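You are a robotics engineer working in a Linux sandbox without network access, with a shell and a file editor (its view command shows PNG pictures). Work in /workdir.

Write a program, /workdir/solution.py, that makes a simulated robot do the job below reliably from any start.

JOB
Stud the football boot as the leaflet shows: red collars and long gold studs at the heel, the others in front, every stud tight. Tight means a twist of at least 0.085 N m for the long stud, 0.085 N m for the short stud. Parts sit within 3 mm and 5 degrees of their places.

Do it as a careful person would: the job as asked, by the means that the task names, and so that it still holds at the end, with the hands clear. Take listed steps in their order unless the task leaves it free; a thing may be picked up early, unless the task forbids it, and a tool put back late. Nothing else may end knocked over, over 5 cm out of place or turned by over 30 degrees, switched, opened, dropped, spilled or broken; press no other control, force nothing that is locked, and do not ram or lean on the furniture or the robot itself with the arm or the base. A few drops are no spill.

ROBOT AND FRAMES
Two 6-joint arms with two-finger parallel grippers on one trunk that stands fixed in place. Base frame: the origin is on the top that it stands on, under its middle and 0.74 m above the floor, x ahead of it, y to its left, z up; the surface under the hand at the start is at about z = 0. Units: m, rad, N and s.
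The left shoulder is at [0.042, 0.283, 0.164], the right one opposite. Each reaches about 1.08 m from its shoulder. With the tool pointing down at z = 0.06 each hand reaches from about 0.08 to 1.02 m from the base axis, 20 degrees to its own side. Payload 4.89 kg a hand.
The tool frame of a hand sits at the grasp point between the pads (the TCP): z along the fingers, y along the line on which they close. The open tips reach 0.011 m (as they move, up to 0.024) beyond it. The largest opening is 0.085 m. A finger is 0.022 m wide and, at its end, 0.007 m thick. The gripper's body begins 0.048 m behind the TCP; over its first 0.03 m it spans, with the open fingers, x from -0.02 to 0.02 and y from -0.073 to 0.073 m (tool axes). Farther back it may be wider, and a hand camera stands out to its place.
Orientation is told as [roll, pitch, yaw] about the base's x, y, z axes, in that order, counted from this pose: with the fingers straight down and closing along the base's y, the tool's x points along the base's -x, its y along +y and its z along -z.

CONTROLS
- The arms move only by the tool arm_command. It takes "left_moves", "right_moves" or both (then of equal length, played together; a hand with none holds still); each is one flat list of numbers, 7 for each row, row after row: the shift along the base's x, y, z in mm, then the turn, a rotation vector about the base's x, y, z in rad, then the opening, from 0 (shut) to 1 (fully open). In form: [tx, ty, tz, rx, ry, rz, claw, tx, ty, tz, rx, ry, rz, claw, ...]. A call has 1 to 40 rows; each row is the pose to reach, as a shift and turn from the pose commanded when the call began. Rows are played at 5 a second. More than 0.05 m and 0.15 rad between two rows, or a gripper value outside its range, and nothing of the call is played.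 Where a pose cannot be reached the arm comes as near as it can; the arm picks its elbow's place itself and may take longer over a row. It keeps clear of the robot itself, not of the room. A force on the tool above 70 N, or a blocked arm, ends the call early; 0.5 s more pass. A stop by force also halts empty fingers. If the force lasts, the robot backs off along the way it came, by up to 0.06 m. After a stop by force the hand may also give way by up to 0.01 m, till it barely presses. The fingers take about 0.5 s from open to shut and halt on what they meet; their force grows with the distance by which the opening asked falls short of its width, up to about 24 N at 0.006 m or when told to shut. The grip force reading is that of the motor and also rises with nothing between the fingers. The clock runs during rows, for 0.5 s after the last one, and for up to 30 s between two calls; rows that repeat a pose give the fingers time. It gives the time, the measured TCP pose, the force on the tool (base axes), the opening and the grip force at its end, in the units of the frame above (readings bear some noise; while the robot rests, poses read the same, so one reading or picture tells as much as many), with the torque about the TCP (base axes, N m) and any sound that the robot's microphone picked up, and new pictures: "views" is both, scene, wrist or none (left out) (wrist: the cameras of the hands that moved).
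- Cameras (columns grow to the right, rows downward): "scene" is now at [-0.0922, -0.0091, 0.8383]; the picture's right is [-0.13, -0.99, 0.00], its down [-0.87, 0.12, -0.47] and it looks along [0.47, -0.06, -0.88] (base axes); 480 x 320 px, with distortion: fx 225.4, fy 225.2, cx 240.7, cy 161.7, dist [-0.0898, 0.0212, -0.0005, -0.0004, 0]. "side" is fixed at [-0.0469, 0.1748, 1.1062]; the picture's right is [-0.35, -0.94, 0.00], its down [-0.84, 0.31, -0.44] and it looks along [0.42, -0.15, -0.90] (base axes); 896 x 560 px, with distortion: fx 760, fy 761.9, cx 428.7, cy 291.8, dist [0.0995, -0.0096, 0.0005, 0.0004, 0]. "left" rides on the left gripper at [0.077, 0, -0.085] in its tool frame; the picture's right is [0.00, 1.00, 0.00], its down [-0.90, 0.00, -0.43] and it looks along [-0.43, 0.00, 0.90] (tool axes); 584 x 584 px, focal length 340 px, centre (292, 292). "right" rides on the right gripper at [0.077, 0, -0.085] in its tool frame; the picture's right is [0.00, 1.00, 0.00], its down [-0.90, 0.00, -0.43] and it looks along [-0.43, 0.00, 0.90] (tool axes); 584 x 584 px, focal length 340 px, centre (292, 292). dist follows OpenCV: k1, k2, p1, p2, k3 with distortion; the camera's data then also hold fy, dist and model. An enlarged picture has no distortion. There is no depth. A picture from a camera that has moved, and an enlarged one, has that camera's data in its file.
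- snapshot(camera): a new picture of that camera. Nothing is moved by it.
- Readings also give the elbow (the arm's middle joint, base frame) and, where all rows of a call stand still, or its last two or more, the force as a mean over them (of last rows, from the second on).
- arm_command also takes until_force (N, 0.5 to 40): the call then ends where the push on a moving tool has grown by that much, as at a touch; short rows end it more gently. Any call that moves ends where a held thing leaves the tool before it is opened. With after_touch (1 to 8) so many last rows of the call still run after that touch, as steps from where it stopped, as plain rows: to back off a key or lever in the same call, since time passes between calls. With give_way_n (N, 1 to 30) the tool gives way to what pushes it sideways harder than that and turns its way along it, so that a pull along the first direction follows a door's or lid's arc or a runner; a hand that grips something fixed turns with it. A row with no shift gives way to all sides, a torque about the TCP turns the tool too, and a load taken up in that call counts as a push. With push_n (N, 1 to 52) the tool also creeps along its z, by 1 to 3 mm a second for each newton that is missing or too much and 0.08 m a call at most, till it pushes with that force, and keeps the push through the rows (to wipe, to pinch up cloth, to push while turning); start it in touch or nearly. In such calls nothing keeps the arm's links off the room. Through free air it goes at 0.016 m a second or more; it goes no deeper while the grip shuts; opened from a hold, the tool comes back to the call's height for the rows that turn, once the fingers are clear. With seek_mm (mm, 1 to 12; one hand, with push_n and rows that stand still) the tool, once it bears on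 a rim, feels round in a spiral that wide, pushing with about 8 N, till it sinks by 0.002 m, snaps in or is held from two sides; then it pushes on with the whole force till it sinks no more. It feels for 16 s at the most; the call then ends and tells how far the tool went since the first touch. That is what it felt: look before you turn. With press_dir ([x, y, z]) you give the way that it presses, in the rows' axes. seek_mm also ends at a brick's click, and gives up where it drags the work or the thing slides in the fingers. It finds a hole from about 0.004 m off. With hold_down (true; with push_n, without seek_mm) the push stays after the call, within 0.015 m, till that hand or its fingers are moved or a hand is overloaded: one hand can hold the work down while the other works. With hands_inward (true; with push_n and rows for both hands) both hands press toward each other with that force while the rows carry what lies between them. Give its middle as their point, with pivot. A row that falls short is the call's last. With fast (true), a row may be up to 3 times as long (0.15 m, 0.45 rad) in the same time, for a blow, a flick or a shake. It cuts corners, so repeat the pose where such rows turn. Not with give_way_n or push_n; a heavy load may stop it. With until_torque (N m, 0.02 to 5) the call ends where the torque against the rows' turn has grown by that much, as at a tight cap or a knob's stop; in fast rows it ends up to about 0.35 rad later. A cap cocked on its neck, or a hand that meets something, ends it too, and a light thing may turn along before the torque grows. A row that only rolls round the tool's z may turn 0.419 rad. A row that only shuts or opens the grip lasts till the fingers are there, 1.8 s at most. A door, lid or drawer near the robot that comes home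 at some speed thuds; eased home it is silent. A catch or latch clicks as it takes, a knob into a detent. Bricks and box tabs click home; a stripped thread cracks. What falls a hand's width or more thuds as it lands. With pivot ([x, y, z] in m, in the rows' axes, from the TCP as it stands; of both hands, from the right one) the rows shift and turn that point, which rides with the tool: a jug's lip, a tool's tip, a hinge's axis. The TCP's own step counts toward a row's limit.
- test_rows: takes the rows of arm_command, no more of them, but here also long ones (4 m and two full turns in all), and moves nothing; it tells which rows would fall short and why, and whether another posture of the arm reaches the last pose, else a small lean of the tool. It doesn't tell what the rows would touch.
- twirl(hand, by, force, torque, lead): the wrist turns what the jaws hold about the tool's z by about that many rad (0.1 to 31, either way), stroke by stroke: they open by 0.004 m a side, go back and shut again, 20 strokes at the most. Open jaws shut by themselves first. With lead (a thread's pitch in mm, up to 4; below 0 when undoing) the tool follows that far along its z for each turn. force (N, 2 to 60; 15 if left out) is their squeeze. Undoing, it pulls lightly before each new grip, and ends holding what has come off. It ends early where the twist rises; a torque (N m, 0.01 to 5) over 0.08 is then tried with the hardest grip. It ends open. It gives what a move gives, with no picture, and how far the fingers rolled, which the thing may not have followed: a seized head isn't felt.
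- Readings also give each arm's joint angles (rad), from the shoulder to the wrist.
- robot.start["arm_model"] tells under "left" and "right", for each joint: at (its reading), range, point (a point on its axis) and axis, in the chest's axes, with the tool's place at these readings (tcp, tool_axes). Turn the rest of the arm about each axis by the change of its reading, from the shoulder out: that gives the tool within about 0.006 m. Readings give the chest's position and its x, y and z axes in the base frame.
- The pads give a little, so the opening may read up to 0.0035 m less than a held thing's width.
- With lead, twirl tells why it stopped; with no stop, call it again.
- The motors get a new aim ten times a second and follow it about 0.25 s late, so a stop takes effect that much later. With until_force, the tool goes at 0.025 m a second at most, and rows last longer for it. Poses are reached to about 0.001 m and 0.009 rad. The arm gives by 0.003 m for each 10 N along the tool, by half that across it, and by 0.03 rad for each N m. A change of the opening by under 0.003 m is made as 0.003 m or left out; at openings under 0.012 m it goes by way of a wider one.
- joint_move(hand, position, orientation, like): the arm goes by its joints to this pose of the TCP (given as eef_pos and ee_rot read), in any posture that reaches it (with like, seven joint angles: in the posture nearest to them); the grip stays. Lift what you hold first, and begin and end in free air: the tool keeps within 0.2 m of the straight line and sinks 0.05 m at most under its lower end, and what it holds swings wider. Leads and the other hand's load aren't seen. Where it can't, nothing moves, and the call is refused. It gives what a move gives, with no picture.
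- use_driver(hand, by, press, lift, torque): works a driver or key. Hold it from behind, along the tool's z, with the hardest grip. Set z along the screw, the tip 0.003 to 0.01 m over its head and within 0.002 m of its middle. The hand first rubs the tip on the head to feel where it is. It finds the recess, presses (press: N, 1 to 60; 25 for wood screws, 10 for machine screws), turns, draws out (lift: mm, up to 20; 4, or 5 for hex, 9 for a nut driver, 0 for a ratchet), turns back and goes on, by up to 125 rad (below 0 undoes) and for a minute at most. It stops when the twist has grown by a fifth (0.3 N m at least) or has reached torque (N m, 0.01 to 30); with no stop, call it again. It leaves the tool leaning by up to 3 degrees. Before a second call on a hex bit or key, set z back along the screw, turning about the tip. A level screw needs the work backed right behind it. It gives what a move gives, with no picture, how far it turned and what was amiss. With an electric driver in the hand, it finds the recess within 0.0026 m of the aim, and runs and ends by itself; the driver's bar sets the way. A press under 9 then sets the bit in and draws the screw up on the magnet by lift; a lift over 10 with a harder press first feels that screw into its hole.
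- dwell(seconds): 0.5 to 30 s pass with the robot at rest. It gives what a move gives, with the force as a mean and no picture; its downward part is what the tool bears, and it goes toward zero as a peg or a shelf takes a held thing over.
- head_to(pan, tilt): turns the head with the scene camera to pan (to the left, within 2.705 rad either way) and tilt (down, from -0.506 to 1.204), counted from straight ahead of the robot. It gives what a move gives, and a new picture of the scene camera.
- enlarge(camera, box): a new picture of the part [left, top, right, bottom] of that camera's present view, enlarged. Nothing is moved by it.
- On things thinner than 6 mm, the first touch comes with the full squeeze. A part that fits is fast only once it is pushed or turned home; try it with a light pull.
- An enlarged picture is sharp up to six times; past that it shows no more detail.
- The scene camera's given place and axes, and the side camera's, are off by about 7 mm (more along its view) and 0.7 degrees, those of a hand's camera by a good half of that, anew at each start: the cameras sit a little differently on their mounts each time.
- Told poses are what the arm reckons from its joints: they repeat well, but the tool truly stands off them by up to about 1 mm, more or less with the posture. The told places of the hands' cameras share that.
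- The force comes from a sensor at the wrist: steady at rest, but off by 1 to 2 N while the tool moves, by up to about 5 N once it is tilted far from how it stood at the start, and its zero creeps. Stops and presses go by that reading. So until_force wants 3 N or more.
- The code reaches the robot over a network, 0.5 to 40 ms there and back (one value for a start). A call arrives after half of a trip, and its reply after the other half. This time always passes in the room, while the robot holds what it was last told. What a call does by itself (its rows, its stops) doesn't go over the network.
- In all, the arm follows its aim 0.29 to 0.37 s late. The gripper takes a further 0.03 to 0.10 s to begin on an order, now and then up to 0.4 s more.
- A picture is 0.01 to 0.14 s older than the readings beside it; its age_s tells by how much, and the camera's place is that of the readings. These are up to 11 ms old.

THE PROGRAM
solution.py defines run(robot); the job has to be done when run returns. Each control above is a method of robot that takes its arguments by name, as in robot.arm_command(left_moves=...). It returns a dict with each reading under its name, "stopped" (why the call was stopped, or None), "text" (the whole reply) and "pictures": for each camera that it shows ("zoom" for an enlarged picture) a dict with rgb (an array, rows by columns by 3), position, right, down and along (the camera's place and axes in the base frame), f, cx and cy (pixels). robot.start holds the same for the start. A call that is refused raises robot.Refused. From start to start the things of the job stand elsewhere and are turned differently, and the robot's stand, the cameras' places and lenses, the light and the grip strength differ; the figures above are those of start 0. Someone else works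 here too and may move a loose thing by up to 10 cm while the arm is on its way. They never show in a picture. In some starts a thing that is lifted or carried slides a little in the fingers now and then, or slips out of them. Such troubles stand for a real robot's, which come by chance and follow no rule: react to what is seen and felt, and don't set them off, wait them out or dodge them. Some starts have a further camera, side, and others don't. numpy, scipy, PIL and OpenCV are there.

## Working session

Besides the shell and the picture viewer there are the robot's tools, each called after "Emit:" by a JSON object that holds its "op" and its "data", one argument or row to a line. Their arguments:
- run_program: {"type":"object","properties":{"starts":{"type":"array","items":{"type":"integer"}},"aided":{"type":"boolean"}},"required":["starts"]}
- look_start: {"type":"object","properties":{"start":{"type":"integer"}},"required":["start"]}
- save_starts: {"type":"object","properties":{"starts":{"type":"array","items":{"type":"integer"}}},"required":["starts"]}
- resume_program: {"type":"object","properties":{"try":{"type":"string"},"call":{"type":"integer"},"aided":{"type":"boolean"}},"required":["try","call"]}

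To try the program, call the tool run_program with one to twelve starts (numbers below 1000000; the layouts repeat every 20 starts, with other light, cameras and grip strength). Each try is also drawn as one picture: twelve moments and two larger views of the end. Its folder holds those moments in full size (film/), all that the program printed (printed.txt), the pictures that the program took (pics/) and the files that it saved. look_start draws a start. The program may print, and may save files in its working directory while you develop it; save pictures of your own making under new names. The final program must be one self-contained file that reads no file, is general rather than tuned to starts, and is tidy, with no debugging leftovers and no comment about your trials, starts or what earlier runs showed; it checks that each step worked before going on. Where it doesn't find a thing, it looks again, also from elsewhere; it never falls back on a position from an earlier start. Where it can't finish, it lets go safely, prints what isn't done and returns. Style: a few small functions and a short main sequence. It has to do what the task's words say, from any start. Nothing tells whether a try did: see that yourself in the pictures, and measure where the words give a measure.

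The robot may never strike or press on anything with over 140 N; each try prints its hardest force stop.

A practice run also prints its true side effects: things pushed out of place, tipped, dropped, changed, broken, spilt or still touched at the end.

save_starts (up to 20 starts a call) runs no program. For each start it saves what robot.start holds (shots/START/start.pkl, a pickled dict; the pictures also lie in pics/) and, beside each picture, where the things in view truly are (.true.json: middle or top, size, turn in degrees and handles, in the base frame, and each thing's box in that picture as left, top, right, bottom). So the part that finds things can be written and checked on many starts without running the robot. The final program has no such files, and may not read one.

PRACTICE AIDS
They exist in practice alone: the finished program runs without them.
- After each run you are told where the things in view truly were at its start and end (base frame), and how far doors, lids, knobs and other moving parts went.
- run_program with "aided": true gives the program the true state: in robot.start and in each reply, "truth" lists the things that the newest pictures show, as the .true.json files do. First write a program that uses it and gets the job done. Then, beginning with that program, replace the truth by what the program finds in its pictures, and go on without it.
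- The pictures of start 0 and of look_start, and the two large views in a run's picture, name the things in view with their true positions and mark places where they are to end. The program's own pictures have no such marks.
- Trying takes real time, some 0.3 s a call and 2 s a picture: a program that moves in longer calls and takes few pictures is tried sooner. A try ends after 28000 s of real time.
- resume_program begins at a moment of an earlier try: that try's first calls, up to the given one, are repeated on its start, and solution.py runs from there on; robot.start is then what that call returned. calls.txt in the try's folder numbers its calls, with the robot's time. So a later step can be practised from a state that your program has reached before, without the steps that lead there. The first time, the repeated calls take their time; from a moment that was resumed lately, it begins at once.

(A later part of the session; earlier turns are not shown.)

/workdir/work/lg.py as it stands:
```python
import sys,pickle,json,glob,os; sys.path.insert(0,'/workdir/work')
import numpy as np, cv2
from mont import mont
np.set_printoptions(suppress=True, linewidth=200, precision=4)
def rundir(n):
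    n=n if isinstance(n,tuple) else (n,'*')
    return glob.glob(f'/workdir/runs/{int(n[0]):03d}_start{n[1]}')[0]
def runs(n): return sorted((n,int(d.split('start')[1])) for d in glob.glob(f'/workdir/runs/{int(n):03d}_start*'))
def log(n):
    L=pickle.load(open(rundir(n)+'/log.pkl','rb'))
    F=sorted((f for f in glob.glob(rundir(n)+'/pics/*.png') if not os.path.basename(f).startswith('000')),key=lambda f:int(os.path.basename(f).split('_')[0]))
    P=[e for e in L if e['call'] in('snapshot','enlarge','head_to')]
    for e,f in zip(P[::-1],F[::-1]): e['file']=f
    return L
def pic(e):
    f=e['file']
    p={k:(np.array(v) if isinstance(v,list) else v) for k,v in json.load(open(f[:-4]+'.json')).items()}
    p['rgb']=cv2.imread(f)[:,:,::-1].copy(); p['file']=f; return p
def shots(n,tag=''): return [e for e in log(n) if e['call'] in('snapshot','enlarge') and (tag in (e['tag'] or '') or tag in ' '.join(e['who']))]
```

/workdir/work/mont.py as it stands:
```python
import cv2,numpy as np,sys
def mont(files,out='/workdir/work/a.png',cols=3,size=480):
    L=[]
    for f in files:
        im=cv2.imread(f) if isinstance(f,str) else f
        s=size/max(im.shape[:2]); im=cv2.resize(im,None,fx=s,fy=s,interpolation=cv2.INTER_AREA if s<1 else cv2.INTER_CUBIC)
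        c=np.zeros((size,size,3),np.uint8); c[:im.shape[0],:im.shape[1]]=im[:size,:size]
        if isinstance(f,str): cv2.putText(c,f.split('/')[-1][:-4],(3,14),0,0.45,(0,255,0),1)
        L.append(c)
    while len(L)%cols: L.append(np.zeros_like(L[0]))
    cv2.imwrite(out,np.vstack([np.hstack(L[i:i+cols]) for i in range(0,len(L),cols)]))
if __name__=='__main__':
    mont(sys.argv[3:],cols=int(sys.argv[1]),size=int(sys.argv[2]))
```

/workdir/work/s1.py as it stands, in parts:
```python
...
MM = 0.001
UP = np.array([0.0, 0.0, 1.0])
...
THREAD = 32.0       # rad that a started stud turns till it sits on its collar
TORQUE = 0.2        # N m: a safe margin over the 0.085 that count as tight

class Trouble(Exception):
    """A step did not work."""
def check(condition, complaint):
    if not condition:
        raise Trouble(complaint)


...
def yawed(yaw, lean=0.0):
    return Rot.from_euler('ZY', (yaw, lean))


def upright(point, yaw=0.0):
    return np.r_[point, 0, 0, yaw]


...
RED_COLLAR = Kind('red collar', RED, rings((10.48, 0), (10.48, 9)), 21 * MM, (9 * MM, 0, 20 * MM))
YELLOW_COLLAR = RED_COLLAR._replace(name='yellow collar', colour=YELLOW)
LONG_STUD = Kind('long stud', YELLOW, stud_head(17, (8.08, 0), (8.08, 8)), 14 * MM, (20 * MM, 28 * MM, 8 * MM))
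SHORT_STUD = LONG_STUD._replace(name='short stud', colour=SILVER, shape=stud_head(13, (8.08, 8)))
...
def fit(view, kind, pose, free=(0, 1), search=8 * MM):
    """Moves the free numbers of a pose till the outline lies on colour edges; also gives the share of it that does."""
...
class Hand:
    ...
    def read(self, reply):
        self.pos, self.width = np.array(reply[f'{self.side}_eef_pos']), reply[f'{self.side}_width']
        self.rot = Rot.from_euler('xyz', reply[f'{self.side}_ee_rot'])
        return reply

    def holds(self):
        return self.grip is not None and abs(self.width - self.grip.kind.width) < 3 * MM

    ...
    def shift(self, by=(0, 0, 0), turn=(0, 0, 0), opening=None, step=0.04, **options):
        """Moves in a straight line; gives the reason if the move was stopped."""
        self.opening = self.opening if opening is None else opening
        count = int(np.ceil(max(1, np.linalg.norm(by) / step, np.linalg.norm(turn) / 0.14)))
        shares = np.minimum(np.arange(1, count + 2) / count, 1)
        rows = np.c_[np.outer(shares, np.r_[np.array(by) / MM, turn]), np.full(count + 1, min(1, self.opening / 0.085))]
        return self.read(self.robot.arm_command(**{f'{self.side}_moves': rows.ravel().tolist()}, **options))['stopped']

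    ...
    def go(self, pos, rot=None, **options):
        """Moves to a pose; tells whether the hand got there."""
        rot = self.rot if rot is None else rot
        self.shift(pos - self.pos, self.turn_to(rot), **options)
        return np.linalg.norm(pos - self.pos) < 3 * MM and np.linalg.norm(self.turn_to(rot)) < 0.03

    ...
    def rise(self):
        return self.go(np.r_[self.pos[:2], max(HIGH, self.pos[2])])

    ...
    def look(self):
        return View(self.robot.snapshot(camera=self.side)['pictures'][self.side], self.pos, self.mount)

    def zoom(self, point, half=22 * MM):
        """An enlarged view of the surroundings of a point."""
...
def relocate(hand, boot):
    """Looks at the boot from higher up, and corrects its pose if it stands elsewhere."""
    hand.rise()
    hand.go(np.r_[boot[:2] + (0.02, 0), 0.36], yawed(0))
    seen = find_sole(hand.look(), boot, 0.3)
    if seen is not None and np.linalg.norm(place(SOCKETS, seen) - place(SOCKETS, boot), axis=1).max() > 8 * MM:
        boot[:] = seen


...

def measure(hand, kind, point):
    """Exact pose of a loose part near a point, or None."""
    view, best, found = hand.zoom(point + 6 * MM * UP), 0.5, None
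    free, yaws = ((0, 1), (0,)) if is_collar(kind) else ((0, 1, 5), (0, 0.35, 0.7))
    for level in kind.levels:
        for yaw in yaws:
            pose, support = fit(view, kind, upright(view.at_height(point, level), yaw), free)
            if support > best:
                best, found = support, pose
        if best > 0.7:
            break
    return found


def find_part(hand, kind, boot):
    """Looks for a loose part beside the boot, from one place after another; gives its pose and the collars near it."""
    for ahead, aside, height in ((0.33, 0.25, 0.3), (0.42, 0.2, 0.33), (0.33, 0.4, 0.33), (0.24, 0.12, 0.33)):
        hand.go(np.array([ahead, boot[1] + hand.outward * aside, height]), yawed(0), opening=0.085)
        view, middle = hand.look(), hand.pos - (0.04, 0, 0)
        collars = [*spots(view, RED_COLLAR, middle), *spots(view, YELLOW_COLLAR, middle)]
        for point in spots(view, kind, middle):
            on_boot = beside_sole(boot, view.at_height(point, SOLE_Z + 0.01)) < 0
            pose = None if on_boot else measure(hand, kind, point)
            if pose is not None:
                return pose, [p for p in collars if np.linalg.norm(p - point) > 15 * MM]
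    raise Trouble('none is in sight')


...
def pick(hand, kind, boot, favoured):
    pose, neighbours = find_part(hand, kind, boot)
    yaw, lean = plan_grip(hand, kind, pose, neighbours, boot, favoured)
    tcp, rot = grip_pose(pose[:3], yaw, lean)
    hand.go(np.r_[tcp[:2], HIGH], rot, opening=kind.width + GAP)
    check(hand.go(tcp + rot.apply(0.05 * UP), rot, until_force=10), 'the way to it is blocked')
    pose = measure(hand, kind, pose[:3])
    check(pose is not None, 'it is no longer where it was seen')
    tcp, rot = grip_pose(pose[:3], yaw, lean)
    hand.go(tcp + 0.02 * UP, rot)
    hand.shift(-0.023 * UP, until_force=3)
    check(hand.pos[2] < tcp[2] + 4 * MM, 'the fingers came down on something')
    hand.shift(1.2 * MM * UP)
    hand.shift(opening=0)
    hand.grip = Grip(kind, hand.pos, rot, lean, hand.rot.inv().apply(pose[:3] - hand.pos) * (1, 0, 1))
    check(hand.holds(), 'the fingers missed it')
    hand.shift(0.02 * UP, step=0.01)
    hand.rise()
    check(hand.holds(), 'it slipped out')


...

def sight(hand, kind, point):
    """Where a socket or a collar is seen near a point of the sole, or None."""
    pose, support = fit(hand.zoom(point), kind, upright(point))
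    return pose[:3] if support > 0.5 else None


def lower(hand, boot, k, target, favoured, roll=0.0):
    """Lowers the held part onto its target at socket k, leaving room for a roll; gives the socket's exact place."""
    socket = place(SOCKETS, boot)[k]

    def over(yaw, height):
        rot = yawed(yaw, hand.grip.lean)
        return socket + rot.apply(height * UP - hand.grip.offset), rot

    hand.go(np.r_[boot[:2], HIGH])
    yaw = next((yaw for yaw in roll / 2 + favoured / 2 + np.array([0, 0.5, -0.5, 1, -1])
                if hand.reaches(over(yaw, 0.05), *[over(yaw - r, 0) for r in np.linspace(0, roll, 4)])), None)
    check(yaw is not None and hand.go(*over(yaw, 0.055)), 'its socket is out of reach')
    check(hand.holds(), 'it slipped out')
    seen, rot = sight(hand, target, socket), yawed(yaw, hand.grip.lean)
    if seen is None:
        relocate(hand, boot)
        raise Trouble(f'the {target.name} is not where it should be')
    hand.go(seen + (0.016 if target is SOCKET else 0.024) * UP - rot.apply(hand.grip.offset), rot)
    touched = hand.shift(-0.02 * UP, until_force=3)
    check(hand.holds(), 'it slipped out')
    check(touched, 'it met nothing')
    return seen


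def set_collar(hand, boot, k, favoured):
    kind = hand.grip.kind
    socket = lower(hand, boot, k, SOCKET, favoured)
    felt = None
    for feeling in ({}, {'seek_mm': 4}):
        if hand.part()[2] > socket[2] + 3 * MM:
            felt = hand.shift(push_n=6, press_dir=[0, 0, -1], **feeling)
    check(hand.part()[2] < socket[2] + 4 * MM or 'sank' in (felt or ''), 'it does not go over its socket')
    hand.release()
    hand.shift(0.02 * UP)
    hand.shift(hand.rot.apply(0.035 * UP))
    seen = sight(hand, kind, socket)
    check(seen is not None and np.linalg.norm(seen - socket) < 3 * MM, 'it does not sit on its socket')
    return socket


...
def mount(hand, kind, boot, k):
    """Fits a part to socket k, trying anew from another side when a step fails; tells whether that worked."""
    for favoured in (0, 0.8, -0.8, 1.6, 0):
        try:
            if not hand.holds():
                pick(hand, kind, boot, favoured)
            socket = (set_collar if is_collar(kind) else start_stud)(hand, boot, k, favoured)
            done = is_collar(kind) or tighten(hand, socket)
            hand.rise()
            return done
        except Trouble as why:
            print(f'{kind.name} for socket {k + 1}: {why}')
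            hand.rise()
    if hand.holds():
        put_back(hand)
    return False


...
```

```bash
cd /workdir; grep twirl runs/023_start217/out.txt | grep -v "12.566 5 None" | cut -c1-150;  grep -c twirl runs/023_*/out.txt; cd work; python3 - <<'EOF'
from lg import *
for n in (15,18,22,23):
  print(n,[ (r[1],round(max(e['reply'].get('right_finger_force',0) for e in log(r)))) for r in runs(n)])
L=log((23,25))
for e in L:
    if 184<=e['n']<=190:
        r=e['reply']; print(e['n'],e['call'],r.get('t'),r.get('left_eef_pos'),r.get('left_width'),[l for l in r['text'].split('\n') if not l.startswith(('left','right','chest','head','t:'))][:3], [(t['centre'],t['yaw'],t.get('tilt')) for t in r.get('truth',[]) if t['name']=='yellow stud collar'][:4] if e['call']=='snapshot' else '')
EOF
```

```text
   twirl 8.133 6 the twist at the wrist rose to the torque asked for 0.1987 0.644
   twirl 8.395 6 the twist at the wrist rose to the torque asked for 0.1986 0.897
   twirl 8.674 6 the twist at the wrist rose to the torque asked for 0.1988 0.649
   twirl 8.221 6 the twist at the wrist rose to the torque asked for 0.1985 0.66
   twirl 8.221 5 the twist at the wrist rose to the torque asked for 0.1982 0.929
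   twirl 8.378 6 the twist at the wrist rose to the torque asked for 0.1982 0.611
runs/023_start200/out.txt:18
runs/023_start213/out.txt:18
runs/023_start215/out.txt:18
runs/023_start217/out.txt:18
runs/023_start218/out.txt:19
runs/023_start219/out.txt:18
runs/023_start25/out.txt:18
runs/023_start39/out.txt:18
15 [(0, 24), (2, 42), (3, 35), (4, 42), (5, 35), (6, 22), (9, 28), (10, 36), (11, 34), (14, 20), (16, 32), (19, 44)]
18 [(24, 40), (25, 31), (39, 40), (41, 28), (47, 28), (48, 37), (52, 41), (53, 36), (55, 37), (57, 26), (58, 41), (63, 26)]
22 [(200, 24), (201, 21), (202, 20), (203, 44), (204, 25), (205, 32), (206, 23), (207, 33), (208, 22), (212, 41), (215, 32), (219, 24)]
23 [(25, 31), (39, 39), (200, 25), (213, 24), (215, 32), (217, 23), (218, 26), (219, 24)]
184 arm_command 552.8 [0.205, 0.2804, 0.0339] 0.0313 ["stopped in row 2 (left hand): the force on the tool changed by as much as was asked; the commanded pose now lies on the row's line, as far along as the tool got"] 
185 arm_command 553.9 [0.2048, 0.2806, 0.0349] 0.0313 [] 
186 arm_command 555.1 [0.2048, 0.2805, 0.0348] 0.0207 [] 
187 arm_command 556.6 [0.205, 0.2803, 0.0548] 0.0 ['stopped in row 3 (left hand): the held thing left the tool; the commanded pose is now the measured one'] 
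188 arm_command 558.6 [0.2047, 0.2804, 0.2598] 0.0 [] 
189 arm_command 559.7 [0.2047, 0.2804, 0.2599] 0.0 [] 
190 arm_command 561.3 [0.3306, 0.2831, 0.3005] 0.0852 [] 
```

```bash
cd /workdir; grep twirl runs/023_start218/out.txt | grep -v "12.566 5 None" | cut -c1-190; grep -h "grip " runs/023_*/out.txt | awk '{print $5, $7}' | sort -k2 -n | head -5;  grep -h "grip " runs/023_*/out.txt | awk '$5>0' | head; for w in find_part pick lower set_collar; do echo $w $(grep -h "fit $w " runs/023_*/out.txt | sed 's/ \[.*//' | awk '{print $NF}' | sort -n | head -14); done
```

```text
   twirl 8.308 5 the twist at the wrist rose to the torque asked for 0.1993 0.885
   twirl 8.029 5 the twist at the wrist rose to the torque asked for 0.1983 0.927
   twirl 8.308 5 the twist at the wrist rose to the torque asked for 0.1987 0.901
   twirl 7.313 5 it turns too hard, or the strokes slip, at about 0.17 N m 0.1981 0.719
   twirl 0.681 2 the twist at the wrist rose to the torque asked for 0.1989 0.918
   twirl 8.029 5 the twist at the wrist rose to the torque asked for 0.1988 0.911
   twirl 8.029 5 the twist at the wrist rose to the torque asked for 0.1992 0.874
0 0.012
0 0.015
0 0.016
0 0.016
0 0.019
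find_part 0.18 0.19 0.22 0.22 0.24 0.24 0.24 0.26 0.26 0.32 0.42 0.42 0.43 0.46
pick 0.0 0.0 0.04 0.24 0.24 0.33 0.39 0.9 0.9 0.9 0.96 0.97 0.97 0.97
lower 0.89 0.9 0.92 0.92 0.92 0.94 0.94 0.94 0.94 0.94 0.94 0.94 0.94 0.94
set_collar 0.78 0.94 0.94 0.94 0.94 0.94 0.96 0.96 0.96 0.96 0.96 0.96 0.96 0.96
```

```bash
cd /workdir; for f in runs/023_*/out.txt; do grep -n "fit \(find_part\|pick\) [a-z]* [a-z]* 0.[0-6]" $f | sed "s|^|${f:9:8} |" | cut -c1-110; done | head -40; grep -h -B3 -A6 "fit find_part [a-z]* [a-z]* 0.[4-6]" runs/023_*/out.txt | cut -c1-100 | head -50
```

```text
start200 71:   fit pick short stud 0.33 [ 0.2602 -0.3319  0.02  ] [-0.8  2.1]
start213 10:   fit pick red collar 0.0 [0.3217 0.2678 0.009 ] [ 7.  -7.4]
start213 11:   fit pick red collar 0.0 [0.3142 0.2812 0.    ] [-4.8  6.2]
start213 12:   fit pick red collar 0.04 [0.3011 0.2686 0.02  ] [-8.3 -6.8]
start213 33:   fit find_part long stud 0.69 [ 0.3059 -0.3328  0.02  ] [0.5 0. ]
start213 34:   fit find_part long stud 0.67 [ 0.3059 -0.3328  0.02  ] [0.5 0. ]
start213 35:   fit find_part long stud 0.68 [ 0.3059 -0.3328  0.02  ] [0.5 0. ]
start213 36:   fit find_part long stud 0.46 [ 0.3048 -0.3319  0.028 ] [0.5 0.1]
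start213 37:   fit find_part long stud 0.42 [ 0.3048 -0.332   0.028 ] [ 0.5 -0. ]
start213 38:   fit find_part long stud 0.43 [ 0.3048 -0.332   0.028 ] [0.5 0. ]
start213 96:   fit pick short stud 0.39 [ 0.2458 -0.3251  0.02  ] [-0.2  3.1]
start217 114:   fit pick short stud 0.24 [ 0.2568 -0.2618  0.02  ] [-0.8  1.8]
start219 27:   fit find_part long stud 0.53 [ 0.2538 -0.3744  0.02  ] [-0.1 -0.6]
start219 28:   fit find_part long stud 0.54 [ 0.2538 -0.3745  0.02  ] [-0.1 -0.7]
start219 103:   fit find_part short stud 0.18 [ 0.5103 -0.5059  0.02  ] [-0.2 -3.7]
start219 104:   fit find_part short stud 0.24 [ 0.5105 -0.5065  0.02  ] [-0.  -4.3]
start219 105:   fit find_part short stud 0.26 [ 0.5105 -0.5064  0.02  ] [-0.  -4.2]
start219 106:   fit find_part short stud 0.22 [ 0.5046 -0.5019  0.028 ] [-0.3 -3.5]
start219 107:   fit find_part short stud 0.24 [ 0.5049 -0.5022  0.028 ] [-0.  -3.9]
start219 108:   fit find_part short stud 0.32 [ 0.5049 -0.5     0.028 ] [-0.  -1.6]
start219 109:   fit find_part short stud 0.19 [ 0.5185 -0.512   0.008 ] [-0.4 -4. ]
start219 110:   fit find_part short stud 0.22 [ 0.5188 -0.5124  0.008 ] [-0.1 -4.4]
start219 111:   fit find_part short stud 0.24 [ 0.5188 -0.5125  0.008 ] [-0.1 -4.5]
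start219 113:   fit find_part short stud 0.26 [ 0.1955 -0.374   0.02  ] [1.  1.2]
start39/ 27:   fit find_part long stud 0.58 [ 0.2542 -0.3786  0.02  ] [-0.2  0. ]
start39/ 28:   fit find_part long stud 0.6 [ 0.2542 -0.3785  0.02  ] [-0.2  0.1]
start39/ 29:   fit find_part long stud 0.58 [ 0.2542 -0.3785  0.02  ] [-0.2  0.1]
start39/ 30:   fit find_part long stud 0.42 [ 0.2542 -0.3774  0.028 ] [-0.1  0.1]
start39/ 31:   fit find_part long stud 0.5 [ 0.2542 -0.3771  0.028 ] [-0.2  0.4]
start39/ 32:   fit find_part long stud 0.46 [ 0.2542 -0.3773  0.028 ] [-0.2  0.2]
start39/ 102:   fit pick short stud 0.24 [ 0.1944 -0.3708  0.02  ] [1.  7.8]
   twirl 8.011 5 the twist at the wrist rose to the torque asked for 0.198 0.937
   probe True 86.0 85.0 -0.01 [0.06, 0.014, 0.16, 0.19]
long stud 1 call 144
   fit find_part long stud 0.69 [ 0.3059 -0.3328  0.02  ] [0.5 0. ]
   fit find_part long stud 0.67 [ 0.3059 -0.3328  0.02  ] [0.5 0. ]
   fit find_part long stud 0.68 [ 0.3059 -0.3328  0.02  ] [0.5 0. ]
   fit find_part long stud 0.46 [ 0.3048 -0.3319  0.028 ] [0.5 0.1]
   fit find_part long stud 0.42 [ 0.3048 -0.332   0.028 ] [ 0.5 -0. ]
   fit find_part long stud 0.43 [ 0.3048 -0.332   0.028 ] [0.5 0. ]
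   fit find_part long stud 0.75 [ 0.3078 -0.3342  0.008 ] [ 0.8 -0.2]
   fit find_part long stud 0.75 [ 0.3079 -0.3343  0.008 ] [ 0.9 -0.3]
   fit find_part long stud 0.75 [ 0.3078 -0.3342  0.008 ] [ 0.8 -0.2]
   grip -0.07 0.0 crowd 0 room 0.147 []
   fit pick long stud 0.97 [ 0.3066 -0.3318  0.02  ] [4.3 2. ]
   fit pick long stud 0.97 [ 0.3066 -0.3318  0.02  ] [4.3 2. ]
--
   twirl 8.186 5 the twist at the wrist rose to the torque asked for 0.1985 0.9
   probe True 24.0 23.0 -0.02 [0.08, 0.014, 0.19, 0.14]
long stud 1 call 140
   fit find_part long stud 0.53 [ 0.2538 -0.3744  0.02  ] [-0.1 -0.6]
   fit find_part long stud 0.54 [ 0.2538 -0.3745  0.02  ] [-0.1 -0.7]
   fit find_part long stud 0.78 [ 0.2538 -0.3742  0.02  ] [-0.1 -0.4]
   grip -0.0 0.16 crowd 0 room 0.099 []
   fit pick long stud 1.0 [ 0.2552 -0.3739  0.02  ] [1.4 0.3]
   fit pick long stud 1.0 [ 0.2552 -0.3739  0.02  ] [1.4 0.3]
   fit pick long stud 1.0 [ 0.2552 -0.3739  0.02  ] [1.4 0.3]
   fit lower red collar 0.94 [ 0.2959 -0.1639  0.165 ] [ 0.3 -0.4]
--
   twirl 8.343 5 the twist at the wrist rose to the torque asked for 0.1985 0.948
   probe True 23.0 20.0 0.0 [-0.08, 0.014, 0.17, 0.26]
long stud 1 call 141
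   fit find_part long stud 0.58 [ 0.2542 -0.3786  0.02  ] [-0.2  0. ]
   fit find_part long stud 0.6 [ 0.2542 -0.3785  0.02  ] [-0.2  0.1]
   fit find_part long stud 0.58 [ 0.2542 -0.3785  0.02  ] [-0.2  0.1]
   fit find_part long stud 0.42 [ 0.2542 -0.3774  0.028 ] [-0.1  0.1]
   fit find_part long stud 0.5 [ 0.2542 -0.3771  0.028 ] [-0.2  0.4]
   fit find_part long stud 0.46 [ 0.2542 -0.3773  0.028 ] [-0.2  0.2]
   fit find_part long stud 0.9 [ 0.2543 -0.3803  0.008 ] [-0.2  0. ]
   fit find_part long stud 0.89 [ 0.2543 -0.3803  0.008 ] [-0.2  0. ]
   fit find_part long stud 0.92 [ 0.2543 -0.3803  0.008 ] [-0.2 -0. ]
   grip 0.01 0.24 crowd 0 room 0.105 []
   fit pick long stud 0.99 [ 0.2561 -0.3734  0.02  ] [4.6 7. ]
   fit pick long stud 0.99 [ 0.2561 -0.3734  0.02  ] [4.6 7. ]
```

```bash
cd /workdir; python3 - <<'EOF'
s=open('work/s1.py').read()
def rep(a,b):
    global s
    assert s.count(a)==1,a
    s=s.replace(a,b)
rep("TORQUE = 0.2        # N m","TORQUE = 0.18       # N m")
rep('''def measure(hand, kind, point):
    """Exact pose of a loose part near a point, or None."""
''','''def measure(hand, kind, point, enough):
    """Pose of a loose part near a point, or None; it is tried at one level after another till it fits well enough."""
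''')
rep("        if best > 0.7:\n","        if best > enough:\n")
rep("measure(hand, kind, point)\n","measure(hand, kind, point, 0.5)\n")
rep("measure(hand, kind, pose[:3])\n","measure(hand, kind, pose[:3], 0.75)\n")
rep("def find_part(hand, kind, boot):","def find_part(hand, kind, boot, yaw):")
rep("aside, height]), yawed(0), opening=0.085)","aside, height]), yawed(yaw), opening=0.085)")
rep("find_part(hand, kind, boot)\n","find_part(hand, kind, boot, favoured / 2)\n")
rep("    for favoured in (0, 0.8, -0.8, 1.6, 0):\n","    for attempt, favoured in enumerate((0, 0.8, -0.8, 1.6, 0, -1.6)):\n")
rep('''            hand.rise()
    if hand.holds():
        put_back(hand)
    return False
''','''        hand.rise()
        if hand.holds() and attempt % 2:    # for a fresh grip, or for good
            put_back(hand)
    return False
''')
open('work/s1.py','w').write(s)
EOF
cat > work/inject.py <<'EOF'
_pick, _fault, _boot = pick, [None], [None]
def _where(hand, kind):
    hand.look()
    print('   truth', [(t['centre'], t.get('tilt')) for t in hand.robot.truth if t['name'].split()[0] == kind.name.split()[0] and 'tilt' in t])
def pick(hand, kind, boot, favoured):
    _pick(hand, kind, boot, favoured)
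    f, _fault[0] = _fault[0], None
    if f and f[0] == 'offset': hand.grip = hand.grip._replace(offset=hand.grip.offset + (f[1], 0, 0))
    if f and f[0] == 'boot': boot += f[1]
    if f and f[0] == 'drop':
        hand.go(hand.grip.pos + f[1]); hand.shift(opening=0.04); hand.shift(opening=0.04); hand.rise(); _where(hand, kind)
        raise Trouble('INJECTED drop')
_pb = put_back
def put_back(hand):
    kind = hand.grip.kind; _pb(hand); print('   put back'); _where(hand, kind)
_m2 = mount
def mount(hand, kind, boot, k):
    if kind is SHORT_STUD and k > 2 or kind is YELLOW_COLLAR and k > 2: return True
    _fault[0] = {('red collar', 0): ('offset', 0.008), ('red collar', 1): ('drop', np.array([0.0, 0.13, 0.02])),
                 ('long stud', 0): ('offset', 0.004), ('long stud', 1): ('drop', np.array([0, 0, 0.02])),
                 ('yellow collar', 2): ('boot', np.array([0.04, -0.05, 0, 0, 0, 0.4])), ('short stud', 2): ('drop', np.array([0, 0, 0.035]))}[kind.name, k]
    return _m2(hand, kind, boot, k)
EOF
python3 - <<'EOF'
s=open('/workdir/work/dev2.py').read()
s=s.replace("[:700])","[:60] + ' '.join(l for l in open('out.txt') if 'Not done' in l))")
open('/workdir/work/dev2q.py','w').write(s)
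EOF
awk 'length>120{print FILENAME": "FNR": "length}' work/s1.py; cat work/s1.py work/dev2q.py work/inject.py > solution.py; python3 -c "
import solution"; rm -rf __pycache__; sed -n '/^def mount/,/^def run/p' work/s1.py
```

```text
def mount(hand, kind, boot, k):
    """Fits a part to socket k, trying anew from another side when a step fails; tells whether that worked."""
    for attempt, favoured in enumerate((0, 0.8, -0.8, 1.6, 0, -1.6)):
        try:
            if not hand.holds():
                pick(hand, kind, boot, favoured)
            socket = (set_collar if is_collar(kind) else start_stud)(hand, boot, k, favoured)
            done = is_collar(kind) or tighten(hand, socket)
            hand.rise()
            return done
        except Trouble as why:
            print(f'{kind.name} for socket {k + 1}: {why}')
        hand.rise()
        if hand.holds() and attempt % 2:    # for a fresh grip, or for good
            put_back(hand)
    return False


def run(robot):
```

Emit:
{"op": "run_program", "data": {
  "starts": [200,219,25,204,207],
  "aided": true
}}

```text
start 200: the program ran to its end; ended at 986 s after 451 calls; force stops 0; side effects: none; picture: runs/024_start200/film.png
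truly, at the start (base frame, m): football boot middle [0.306, -0.011, 0.086], turned -74.0 degrees; red stud collar middle [0.31, 0.272, 0.014], turned -91.0 degrees; red stud collar middle [0.249, 0.183, 0.014], turned -91.0 degrees; yellow stud collar middle [0.25, 0.273, 0.014], turned -91.0 degrees; yellow stud collar middle [0.25, 0.228, 0.014], turned -91.0 degrees; yellow stud collar middle [0.31, 0.227, 0.014], turned -91.0 degrees; yellow stud collar middle [0.309, 0.182, 0.014], turned -91.0 degrees; long stud middle [0.26, -0.289, 0.025], turned -87.0 degrees; long stud middle [0.322, -0.331, 0.025], turned -87.0 degrees; short stud middle [0.258, -0.244, 0.023], turned -87.0 degrees; short stud middle [0.318, -0.241, 0.023], turned -87.0 degrees; short stud middle [0.32, -0.286, 0.023], turned -87.0 degrees; short stud middle [0.262, -0.333, 0.023], turned -87.0 degrees; boot leaflet middle [0.514, 0.36, 0.133], turned -91.0 degrees
truly, at the end (base frame, m): football boot middle [0.306, -0.012, 0.086], turned -74.0 degrees; red stud collar middle [0.258, 0.077, 0.169], turned -112.0 degrees; red stud collar middle [0.291, 0.09, 0.173], turned -135.0 degrees; yellow stud collar middle [0.25, 0.273, 0.014], turned -91.0 degrees; yellow stud collar middle [0.25, 0.228, 0.014], turned -91.0 degrees; yellow stud collar middle [0.342, -0.032, 0.169], turned -68.0 degrees; yellow stud collar middle [0.309, 0.182, 0.014], turned -91.0 degrees; long stud middle [0.26, -0.289, 0.025], turned -88.0 degrees; long stud middle [0.259, 0.077, 0.178], turned 47.0 degrees; short stud middle [0.342, -0.033, 0.176], turned 48.0 degrees; short stud middle [0.318, -0.241, 0.023], turned -87.0 degrees; short stud middle [0.32, -0.286, 0.023], turned -87.0 degrees; short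 stud middle [0.262, -0.333, 0.023], turned -88.0 degrees
real time 1735
red collar for socket 1: it does not go over its socket
red Not done: the red collar for socket 1.
 Not done: the long stud for socket 1.

start 219: the program ran to its end; ended at 996 s after 370 calls; force stops 0; side effects: none; picture: runs/024_start219/film.png
truly, at the start (base frame, m): football boot middle [0.248, -0.075, 0.086], turned 106.0 degrees; red stud collar middle [0.265, 0.225, 0.014], turned -90.0 degrees; red stud collar middle [0.205, 0.135, 0.014], turned -90.0 degrees; yellow stud collar middle [0.205, 0.225, 0.014], turned -90.0 degrees; yellow stud collar middle [0.205, 0.18, 0.014], turned -90.0 degrees; yellow stud collar middle [0.265, 0.18, 0.014], turned -90.0 degrees; yellow stud collar middle [0.265, 0.135, 0.014], turned -90.0 degrees; long stud middle [0.195, -0.329, 0.025], turned -90.0 degrees; long stud middle [0.255, -0.374, 0.025], turned -90.0 degrees; short stud middle [0.195, -0.284, 0.023], turned -90.0 degrees; short stud middle [0.255, -0.284, 0.023], turned -90.0 degrees; short stud middle [0.255, -0.329, 0.023], turned -90.0 degrees; short stud middle [0.195, -0.374, 0.023], turned -90.0 degrees; boot leaflet middle [0.441, 0.304, 0.133], turned -88.0 degrees
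truly, at the end (base frame, m): football boot middle [0.246, -0.076, 0.086], turned 107.0 degrees; red stud collar middle [0.254, -0.176, 0.169], turned -110.0 degrees; red stud collar middle [0.294, -0.164, 0.169], turned -147.0 degrees; yellow stud collar middle [0.205, 0.225, 0.014], turned -90.0 degrees; yellow stud collar middle [0.205, 0.18, 0.014], turned -90.0 degrees; yellow stud collar middle [0.211, -0.056, 0.169], turned -67.0 degrees; yellow stud collar middle [0.265, 0.135, 0.014], turned -90.0 degrees; long stud middle [0.254, -0.176, 0.178], turned -12.0 degrees; long stud middle [0.295, -0.164, 0.178], turned 109.0 degrees; short stud middle [0.195, -0.284, 0.023], turned -90.0 degrees; short stud middle [0.21, -0.056, 0.176], turned -9.0 degrees; short stud middle [0.255, -0.329, 0.023], turned -88.0 degrees; short stud middle [0.196, -0.374, 0.023], turned -90.0 degrees
real time 1750
red collar for socket 1: it does not go over its socket
red

start 25: the program ran to its end; ended at 978 s after 436 calls; force stops 0; side effects: none; picture: runs/024_start25/film.png
truly, at the start (base frame, m): football boot middle [0.208, 0.033, 0.086], turned -128.0 degrees; red stud collar middle [0.265, 0.325, 0.014], turned -90.0 degrees; red stud collar middle [0.205, 0.235, 0.014], turned -90.0 degrees; yellow stud collar middle [0.194, 0.344, 0.014], turned -47.0 degrees; yellow stud collar middle [0.205, 0.28, 0.014], turned -90.0 degrees; yellow stud collar middle [0.265, 0.28, 0.014], turned -90.0 degrees; yellow stud collar middle [0.263, 0.219, 0.014], turned -94.0 degrees; long stud middle [0.211, -0.238, 0.025], turned -90.0 degrees; long stud middle [0.271, -0.283, 0.025], turned -90.0 degrees; short stud middle [0.211, -0.193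, 0.023], turned -90.0 degrees; short stud middle [0.271, -0.193, 0.023], turned -90.0 degrees; short stud middle [0.271, -0.238, 0.023], turned -90.0 degrees; short stud middle [0.211, -0.283, 0.023], turned -90.0 degrees; boot leaflet middle [0.464, 0.374, 0.133], turned -90.0 degrees
truly, at the end (base frame, m): football boot middle [0.209, 0.033, 0.086], turned -127.0 degrees; red stud collar middle [0.264, 0.106, 0.17], turned -94.0 degrees; red stud collar middle [0.285, 0.098, 0.169], turned -139.0 degrees; yellow stud collar middle [0.194, 0.344, 0.014], turned -46.0 degrees; yellow stud collar middle [0.214, -0.008, 0.169], turned -57.0 degrees; yellow stud collar middle [0.265, 0.28, 0.014], turned -90.0 degrees; yellow stud collar middle [0.263, 0.219, 0.014], turned -94.0 degrees; long stud middle [0.213, -0.237, 0.025], turned -91.0 degrees; long stud middle [0.285, 0.098, 0.178], turned -30.0 degrees; short stud middle [0.213, -0.193, 0.023], turned -90.0 degrees; short stud middle [0.273, -0.193, 0.023], turned -90.0 degrees; short stud middle [0.273, -0.238, 0.023], turned -90.0 degrees; short stud middle [0.214, -0.009, 0.176], turned 47.0 degrees
real time 1648
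red collar for socket 1: it does not sit on its socket
red cNot done: the red collar for socket 2.
 Not done: the long stud for socket 2.

start 204: the program ran to its end; ended at 898 s after 508 calls; force stops 0; side effects: none; picture: runs/024_start204/film.png
truly, at the start (base frame, m): football boot middle [0.275, 0.132, 0.086], turned -74.0 degrees; red stud collar middle [0.312, 0.441, 0.014], turned -4.0 degrees; red stud collar middle [0.255, 0.335, 0.014], turned -90.0 degrees; yellow stud collar middle [0.255, 0.425, 0.014], turned -90.0 degrees; yellow stud collar middle [0.255, 0.38, 0.014], turned -90.0 degrees; yellow stud collar middle [0.301, 0.373, 0.014], turned -25.0 degrees; yellow stud collar middle [0.315, 0.335, 0.014], turned -90.0 degrees; long stud middle [0.257, -0.112, 0.025], turned -97.0 degrees; long stud middle [0.311, -0.164, 0.025], turned -97.0 degrees; short stud middle [0.263, -0.068, 0.023], turned -97.0 degrees; short stud middle [0.322, -0.075, 0.023], turned -97.0 degrees; short stud middle [0.317, -0.12, 0.023], turned -97.0 degrees; short stud middle [0.251, -0.157, 0.023], turned -97.0 degrees; stud board middle [0.287, -0.116, 0.01], turned -97.0 degrees
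truly, at the end (base frame, m): football boot middle [0.276, 0.132, 0.086], turned -74.0 degrees; red stud collar middle [0.276, 0.227, 0.173], turned -12.0 degrees; red stud collar middle [0.254, 0.228, 0.17], turned -119.0 degrees; yellow stud collar middle [0.255, 0.425, 0.014], turned -90.0 degrees; yellow stud collar middle [0.312, 0.111, 0.169], turned -74.0 degrees; yellow stud collar middle [0.301, 0.373, 0.014], turned -25.0 degrees; yellow stud collar middle [0.315, 0.335, 0.014], turned -90.0 degrees; long stud middle [0.258, -0.113, 0.025], turned -98.0 degrees; long stud middle [0.312, -0.164, 0.025], turned -96.0 degrees; short stud middle [0.312, 0.111, 0.176], turned 47.0 degrees; short stud middle [0.322, -0.075, 0.023], turned -97.0 degrees; short stud middle [0.317, -0.12, 0.023], turned -97.0 degrees; short stud middle [0.252, -0.157, 0.023], turned -97.0 degrees
real time 1585
red collar for socket 1: it does not sit on its socket
red cNot done: the red collar for socket 1.
 Not done: the red collar for socket 2.
 Not done: the long stud for socket 1.
 Not done: the long stud for socket 2.

start 207: the program ran to its end; ended at 968 s after 344 calls; force stops 0; side effects: none; picture: runs/024_start207/film.png
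truly, at the start (base frame, m): football boot middle [0.357, 0.09, 0.086], turned -1.0 degrees; red stud collar middle [0.364, 0.3, 0.014], turned -89.0 degrees; red stud collar middle [0.306, 0.21, 0.014], turned -89.0 degrees; yellow stud collar middle [0.312, 0.304, 0.014], turned 56.0 degrees; yellow stud collar middle [0.305, 0.255, 0.014], turned -89.0 degrees; yellow stud collar middle [0.365, 0.255, 0.014], turned -89.0 degrees; yellow stud collar middle [0.366, 0.21, 0.014], turned -89.0 degrees; long stud middle [0.296, -0.219, 0.025], turned -90.0 degrees; long stud middle [0.356, -0.264, 0.025], turned -90.0 degrees; short stud middle [0.296, -0.174, 0.023], turned -90.0 degrees; short stud middle [0.356, -0.174, 0.023], turned -90.0 degrees; short stud middle [0.356, -0.219, 0.023], turned -90.0 degrees; short stud middle [0.296, -0.264, 0.023], turned -90.0 degrees; boot leaflet middle [0.568, 0.398, 0.133], turned -92.0 degrees; stud board middle [0.326, -0.219, 0.01], turned -90.0 degrees
truly, at the end (base frame, m): football boot middle [0.356, 0.09, 0.086], turned -1.0 degrees; red stud collar middle [0.258, 0.113, 0.169], turned -66.0 degrees; red stud collar middle [0.258, 0.071, 0.169], turned -159.0 degrees; yellow stud collar middle [0.312, 0.304, 0.014], turned 56.0 degrees; yellow stud collar middle [0.385, 0.119, 0.169], turned -66.0 degrees; yellow stud collar middle [0.365, 0.255, 0.014], turned -89.0 degrees; yellow stud collar middle [0.366, 0.21, 0.014], turned -89.0 degrees; long stud middle [0.257, 0.071, 0.178], turned 46.0 degrees; long stud middle [0.258, 0.113, 0.178], turned 109.0 degrees; short stud middle [0.296, -0.174, 0.023], turned -90.0 degrees; short stud middle [0.357, -0.175, 0.023], turned -90.0 degrees; short stud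 middle [0.386, 0.119, 0.176], turned 46.0 degrees; short stud middle [0.296, -0.264, 0.023], turned -90.0 degrees
real time 1651
red collar for socket 1: it does not go over its socket
red
```

```bash
cd /workdir; for s in 200 25 204 219 207; do echo == $s; grep -v "fit \|twirl\|grip \|truth" runs/024_start$s/out.txt | cut -c1-130 | sed 's/stopped in row . (left hand)//; s/; the command.*//' | uniq -c | sed 's/^ *1 //' | head -$([ $s = 200 -o $s = 25 ] && echo 34 || echo 22); done
```

```text
== 200
red collar 0 call 50
red collar for socket 1: it does not go over its socket
red collar for socket 1: it does not sit on its socket
      2 red collar for socket 1: the socket is not where it should be
   short 117 put_back [0.8 0.1 2.9] 0.005
   put back
      2 red collar for socket 1: the socket is not where it should be
   put back
Not done: the red collar for socket 1.
red collar 1 call 155
red collar for socket 2: INJECTED drop
long stud 0 call 208
      2 long stud for socket 1: the red collar is not where it should be
   put back
      2 long stud for socket 1: the red collar is not where it should be
   put back
long stud for socket 1: the red collar is not where it should be
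long stud for socket 1: its thread did not catch
   short 311 put_back [ 0.3 -0.3  9.5] 0.006
   put back
Not done: the long stud for socket 1.
long stud 1 call 314
long stud for socket 2: INJECTED drop
yellow collar 2 call 365
yellow collar for socket 3: the socket is not where it should be
short stud 2 call 400
short stud for socket 3: INJECTED drop
== 25
red collar 0 call 50
   !! call 71 ['shift', 'set_collar', 'mount', 'mount'] : it sank and bears again, or is held from two
red collar for socket 1: it does not sit on its socket
red collar for socket 1: it does not go over its socket
   put back
   !! call 126 ['shift', 'set_collar', 'mount', 'mount'] : it sank and bears again, or is held from tw
red collar 1 call 131
      6 red collar for socket 2: none is in sight
Not done: the red collar for socket 2.
long stud 0 call 191
long stud for socket 1: its thread did not catch
long stud 1 call 229
long stud for socket 2: INJECTED drop
long stud for socket 2: the red collar is not where it should be
   put back
      2 long stud for socket 2: the red collar is not where it should be
   short 307 put_back [ 0.7 -0.3  9.6] 0.006
   put back
      2 long stud for socket 2: the red collar is not where it should be
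   short 342 put_back [ 0.3  0.  10.7] 0.005
   put back
Not done: the long stud for socket 2.
yellow collar 2 call 348
yellow collar for socket 3: the socket is not where it should be
short stud 2 call 384
short stud for socket 3: INJECTED drop
== 204
red collar 0 call 50
red collar for socket 1: it does not sit on its socket
   !! call 98 ['shift', 'set_collar', 'mount', 'mount'] : it sank and bears again, or is held from two
red collar for socket 1: it does not sit on its socket
      4 red collar for socket 1: none is in sight
Not done: the red collar for socket 1.
red collar 1 call 140
      6 red collar for socket 2: none is in sight
Not done: the red collar for socket 2.
long stud 0 call 197
      2 long stud for socket 1: the red collar is not where it should be
   put back
      2 long stud for socket 1: the red collar is not where it should be
   put back
      2 long stud for socket 1: the red collar is not where it should be
   put back
Not done: the long stud for socket 1.
long stud 1 call 302
long stud for socket 2: INJECTED drop
long stud for socket 2: the red collar is not where it should be
   put back
      2 long stud for socket 2: the red collar is not where it should be
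== 219
red collar 0 call 50
      2 red collar for socket 1: it does not go over its socket
   short 84 put_back [0.5 0.3 3. ] 0.006
   put back
red collar 1 call 111
   !! call 125 ['shift', 'go', 'go', 'pick'] ["left hand out of reach, approached as far as the arm can: row 7 (row 7: the arm wou
   short 125 pick [  0.2 -15.5  24.5] 
red collar for socket 2: INJECTED drop
long stud 0 call 157
      2 long stud for socket 1: its thread did not catch
   short 195 put_back [-0.1  0.6  6.4] 0.004
   put back
long stud 1 call 233
long stud for socket 2: INJECTED drop
yellow collar 2 call 284
yellow collar for socket 3: the socket is not where it should be
short stud 2 call 319
short stud for socket 3: INJECTED drop
== 207
red collar 0 call 50
      2 red collar for socket 1: it does not go over its socket
   short 84 put_back [ 0.  -0.2  3. ] 0.0
   put back
red collar 1 call 111
red collar for socket 2: INJECTED drop
red collar for socket 2: the fingers missed it
long stud 0 call 169
long stud for socket 1: its thread did not catch
   short 201 tighten [-2.2  3.1 -0. ] 0.009
long stud 1 call 207
long stud for socket 2: INJECTED drop
yellow collar 2 call 258
yellow collar for socket 3: the socket is not where it should be
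short stud 2 call 293
short stud for socket 3: INJECTED drop
```

```bash
cd /workdir; python3 - <<'EOF'
s=open('work/s1.py').read()
def rep(a,b):
    global s
    assert s.count(a)==1,a
    s=s.replace(a,b)
rep('''def sight(hand, kind, point):
    """Where a socket or a collar is seen near a point of the sole, or None."""
    pose, support = fit(hand.zoom(point), kind, upright(point))
    return pose[:3] if support > 0.5 else None


''','')
rep('''def measure(hand, kind, point, enough):''','''def sight(hand, kind, pose):
    """Where a thing that should be at a pose is seen, or None."""
    seen, support = fit(hand.zoom(pose[:3]), kind, pose)
    return seen[:3] if support > 0.5 else None


def stands_at(hand, kind, pose):
    seen = sight(hand, kind, pose)
    return seen is not None and np.linalg.norm(seen - pose[:3]) < 3 * MM


def measure(hand, kind, point, enough):''')
rep('''    seen = sight(hand, kind, socket)
    check(seen is not None and np.linalg.norm(seen - socket) < 3 * MM, 'it does not sit on its socket')
''','''    check(stands_at(hand, kind, upright(socket)), 'it does not sit on its socket')
''')
rep("seen, rot = sight(hand, target, socket),","seen, rot = sight(hand, target, upright(socket)),")
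rep('''    hand.shift(1.2 * MM * UP)
''','''    hand.shift(1.2 * MM * UP)
    check(stands_at(hand, kind, pose), 'it is not between the fingers')
''')
open('work/s1.py','w').write(s)
EOF
cp work/s1.py solution.py; python3 -c "
import solution"; rm -rf __pycache__
```

```text
(no output)
```

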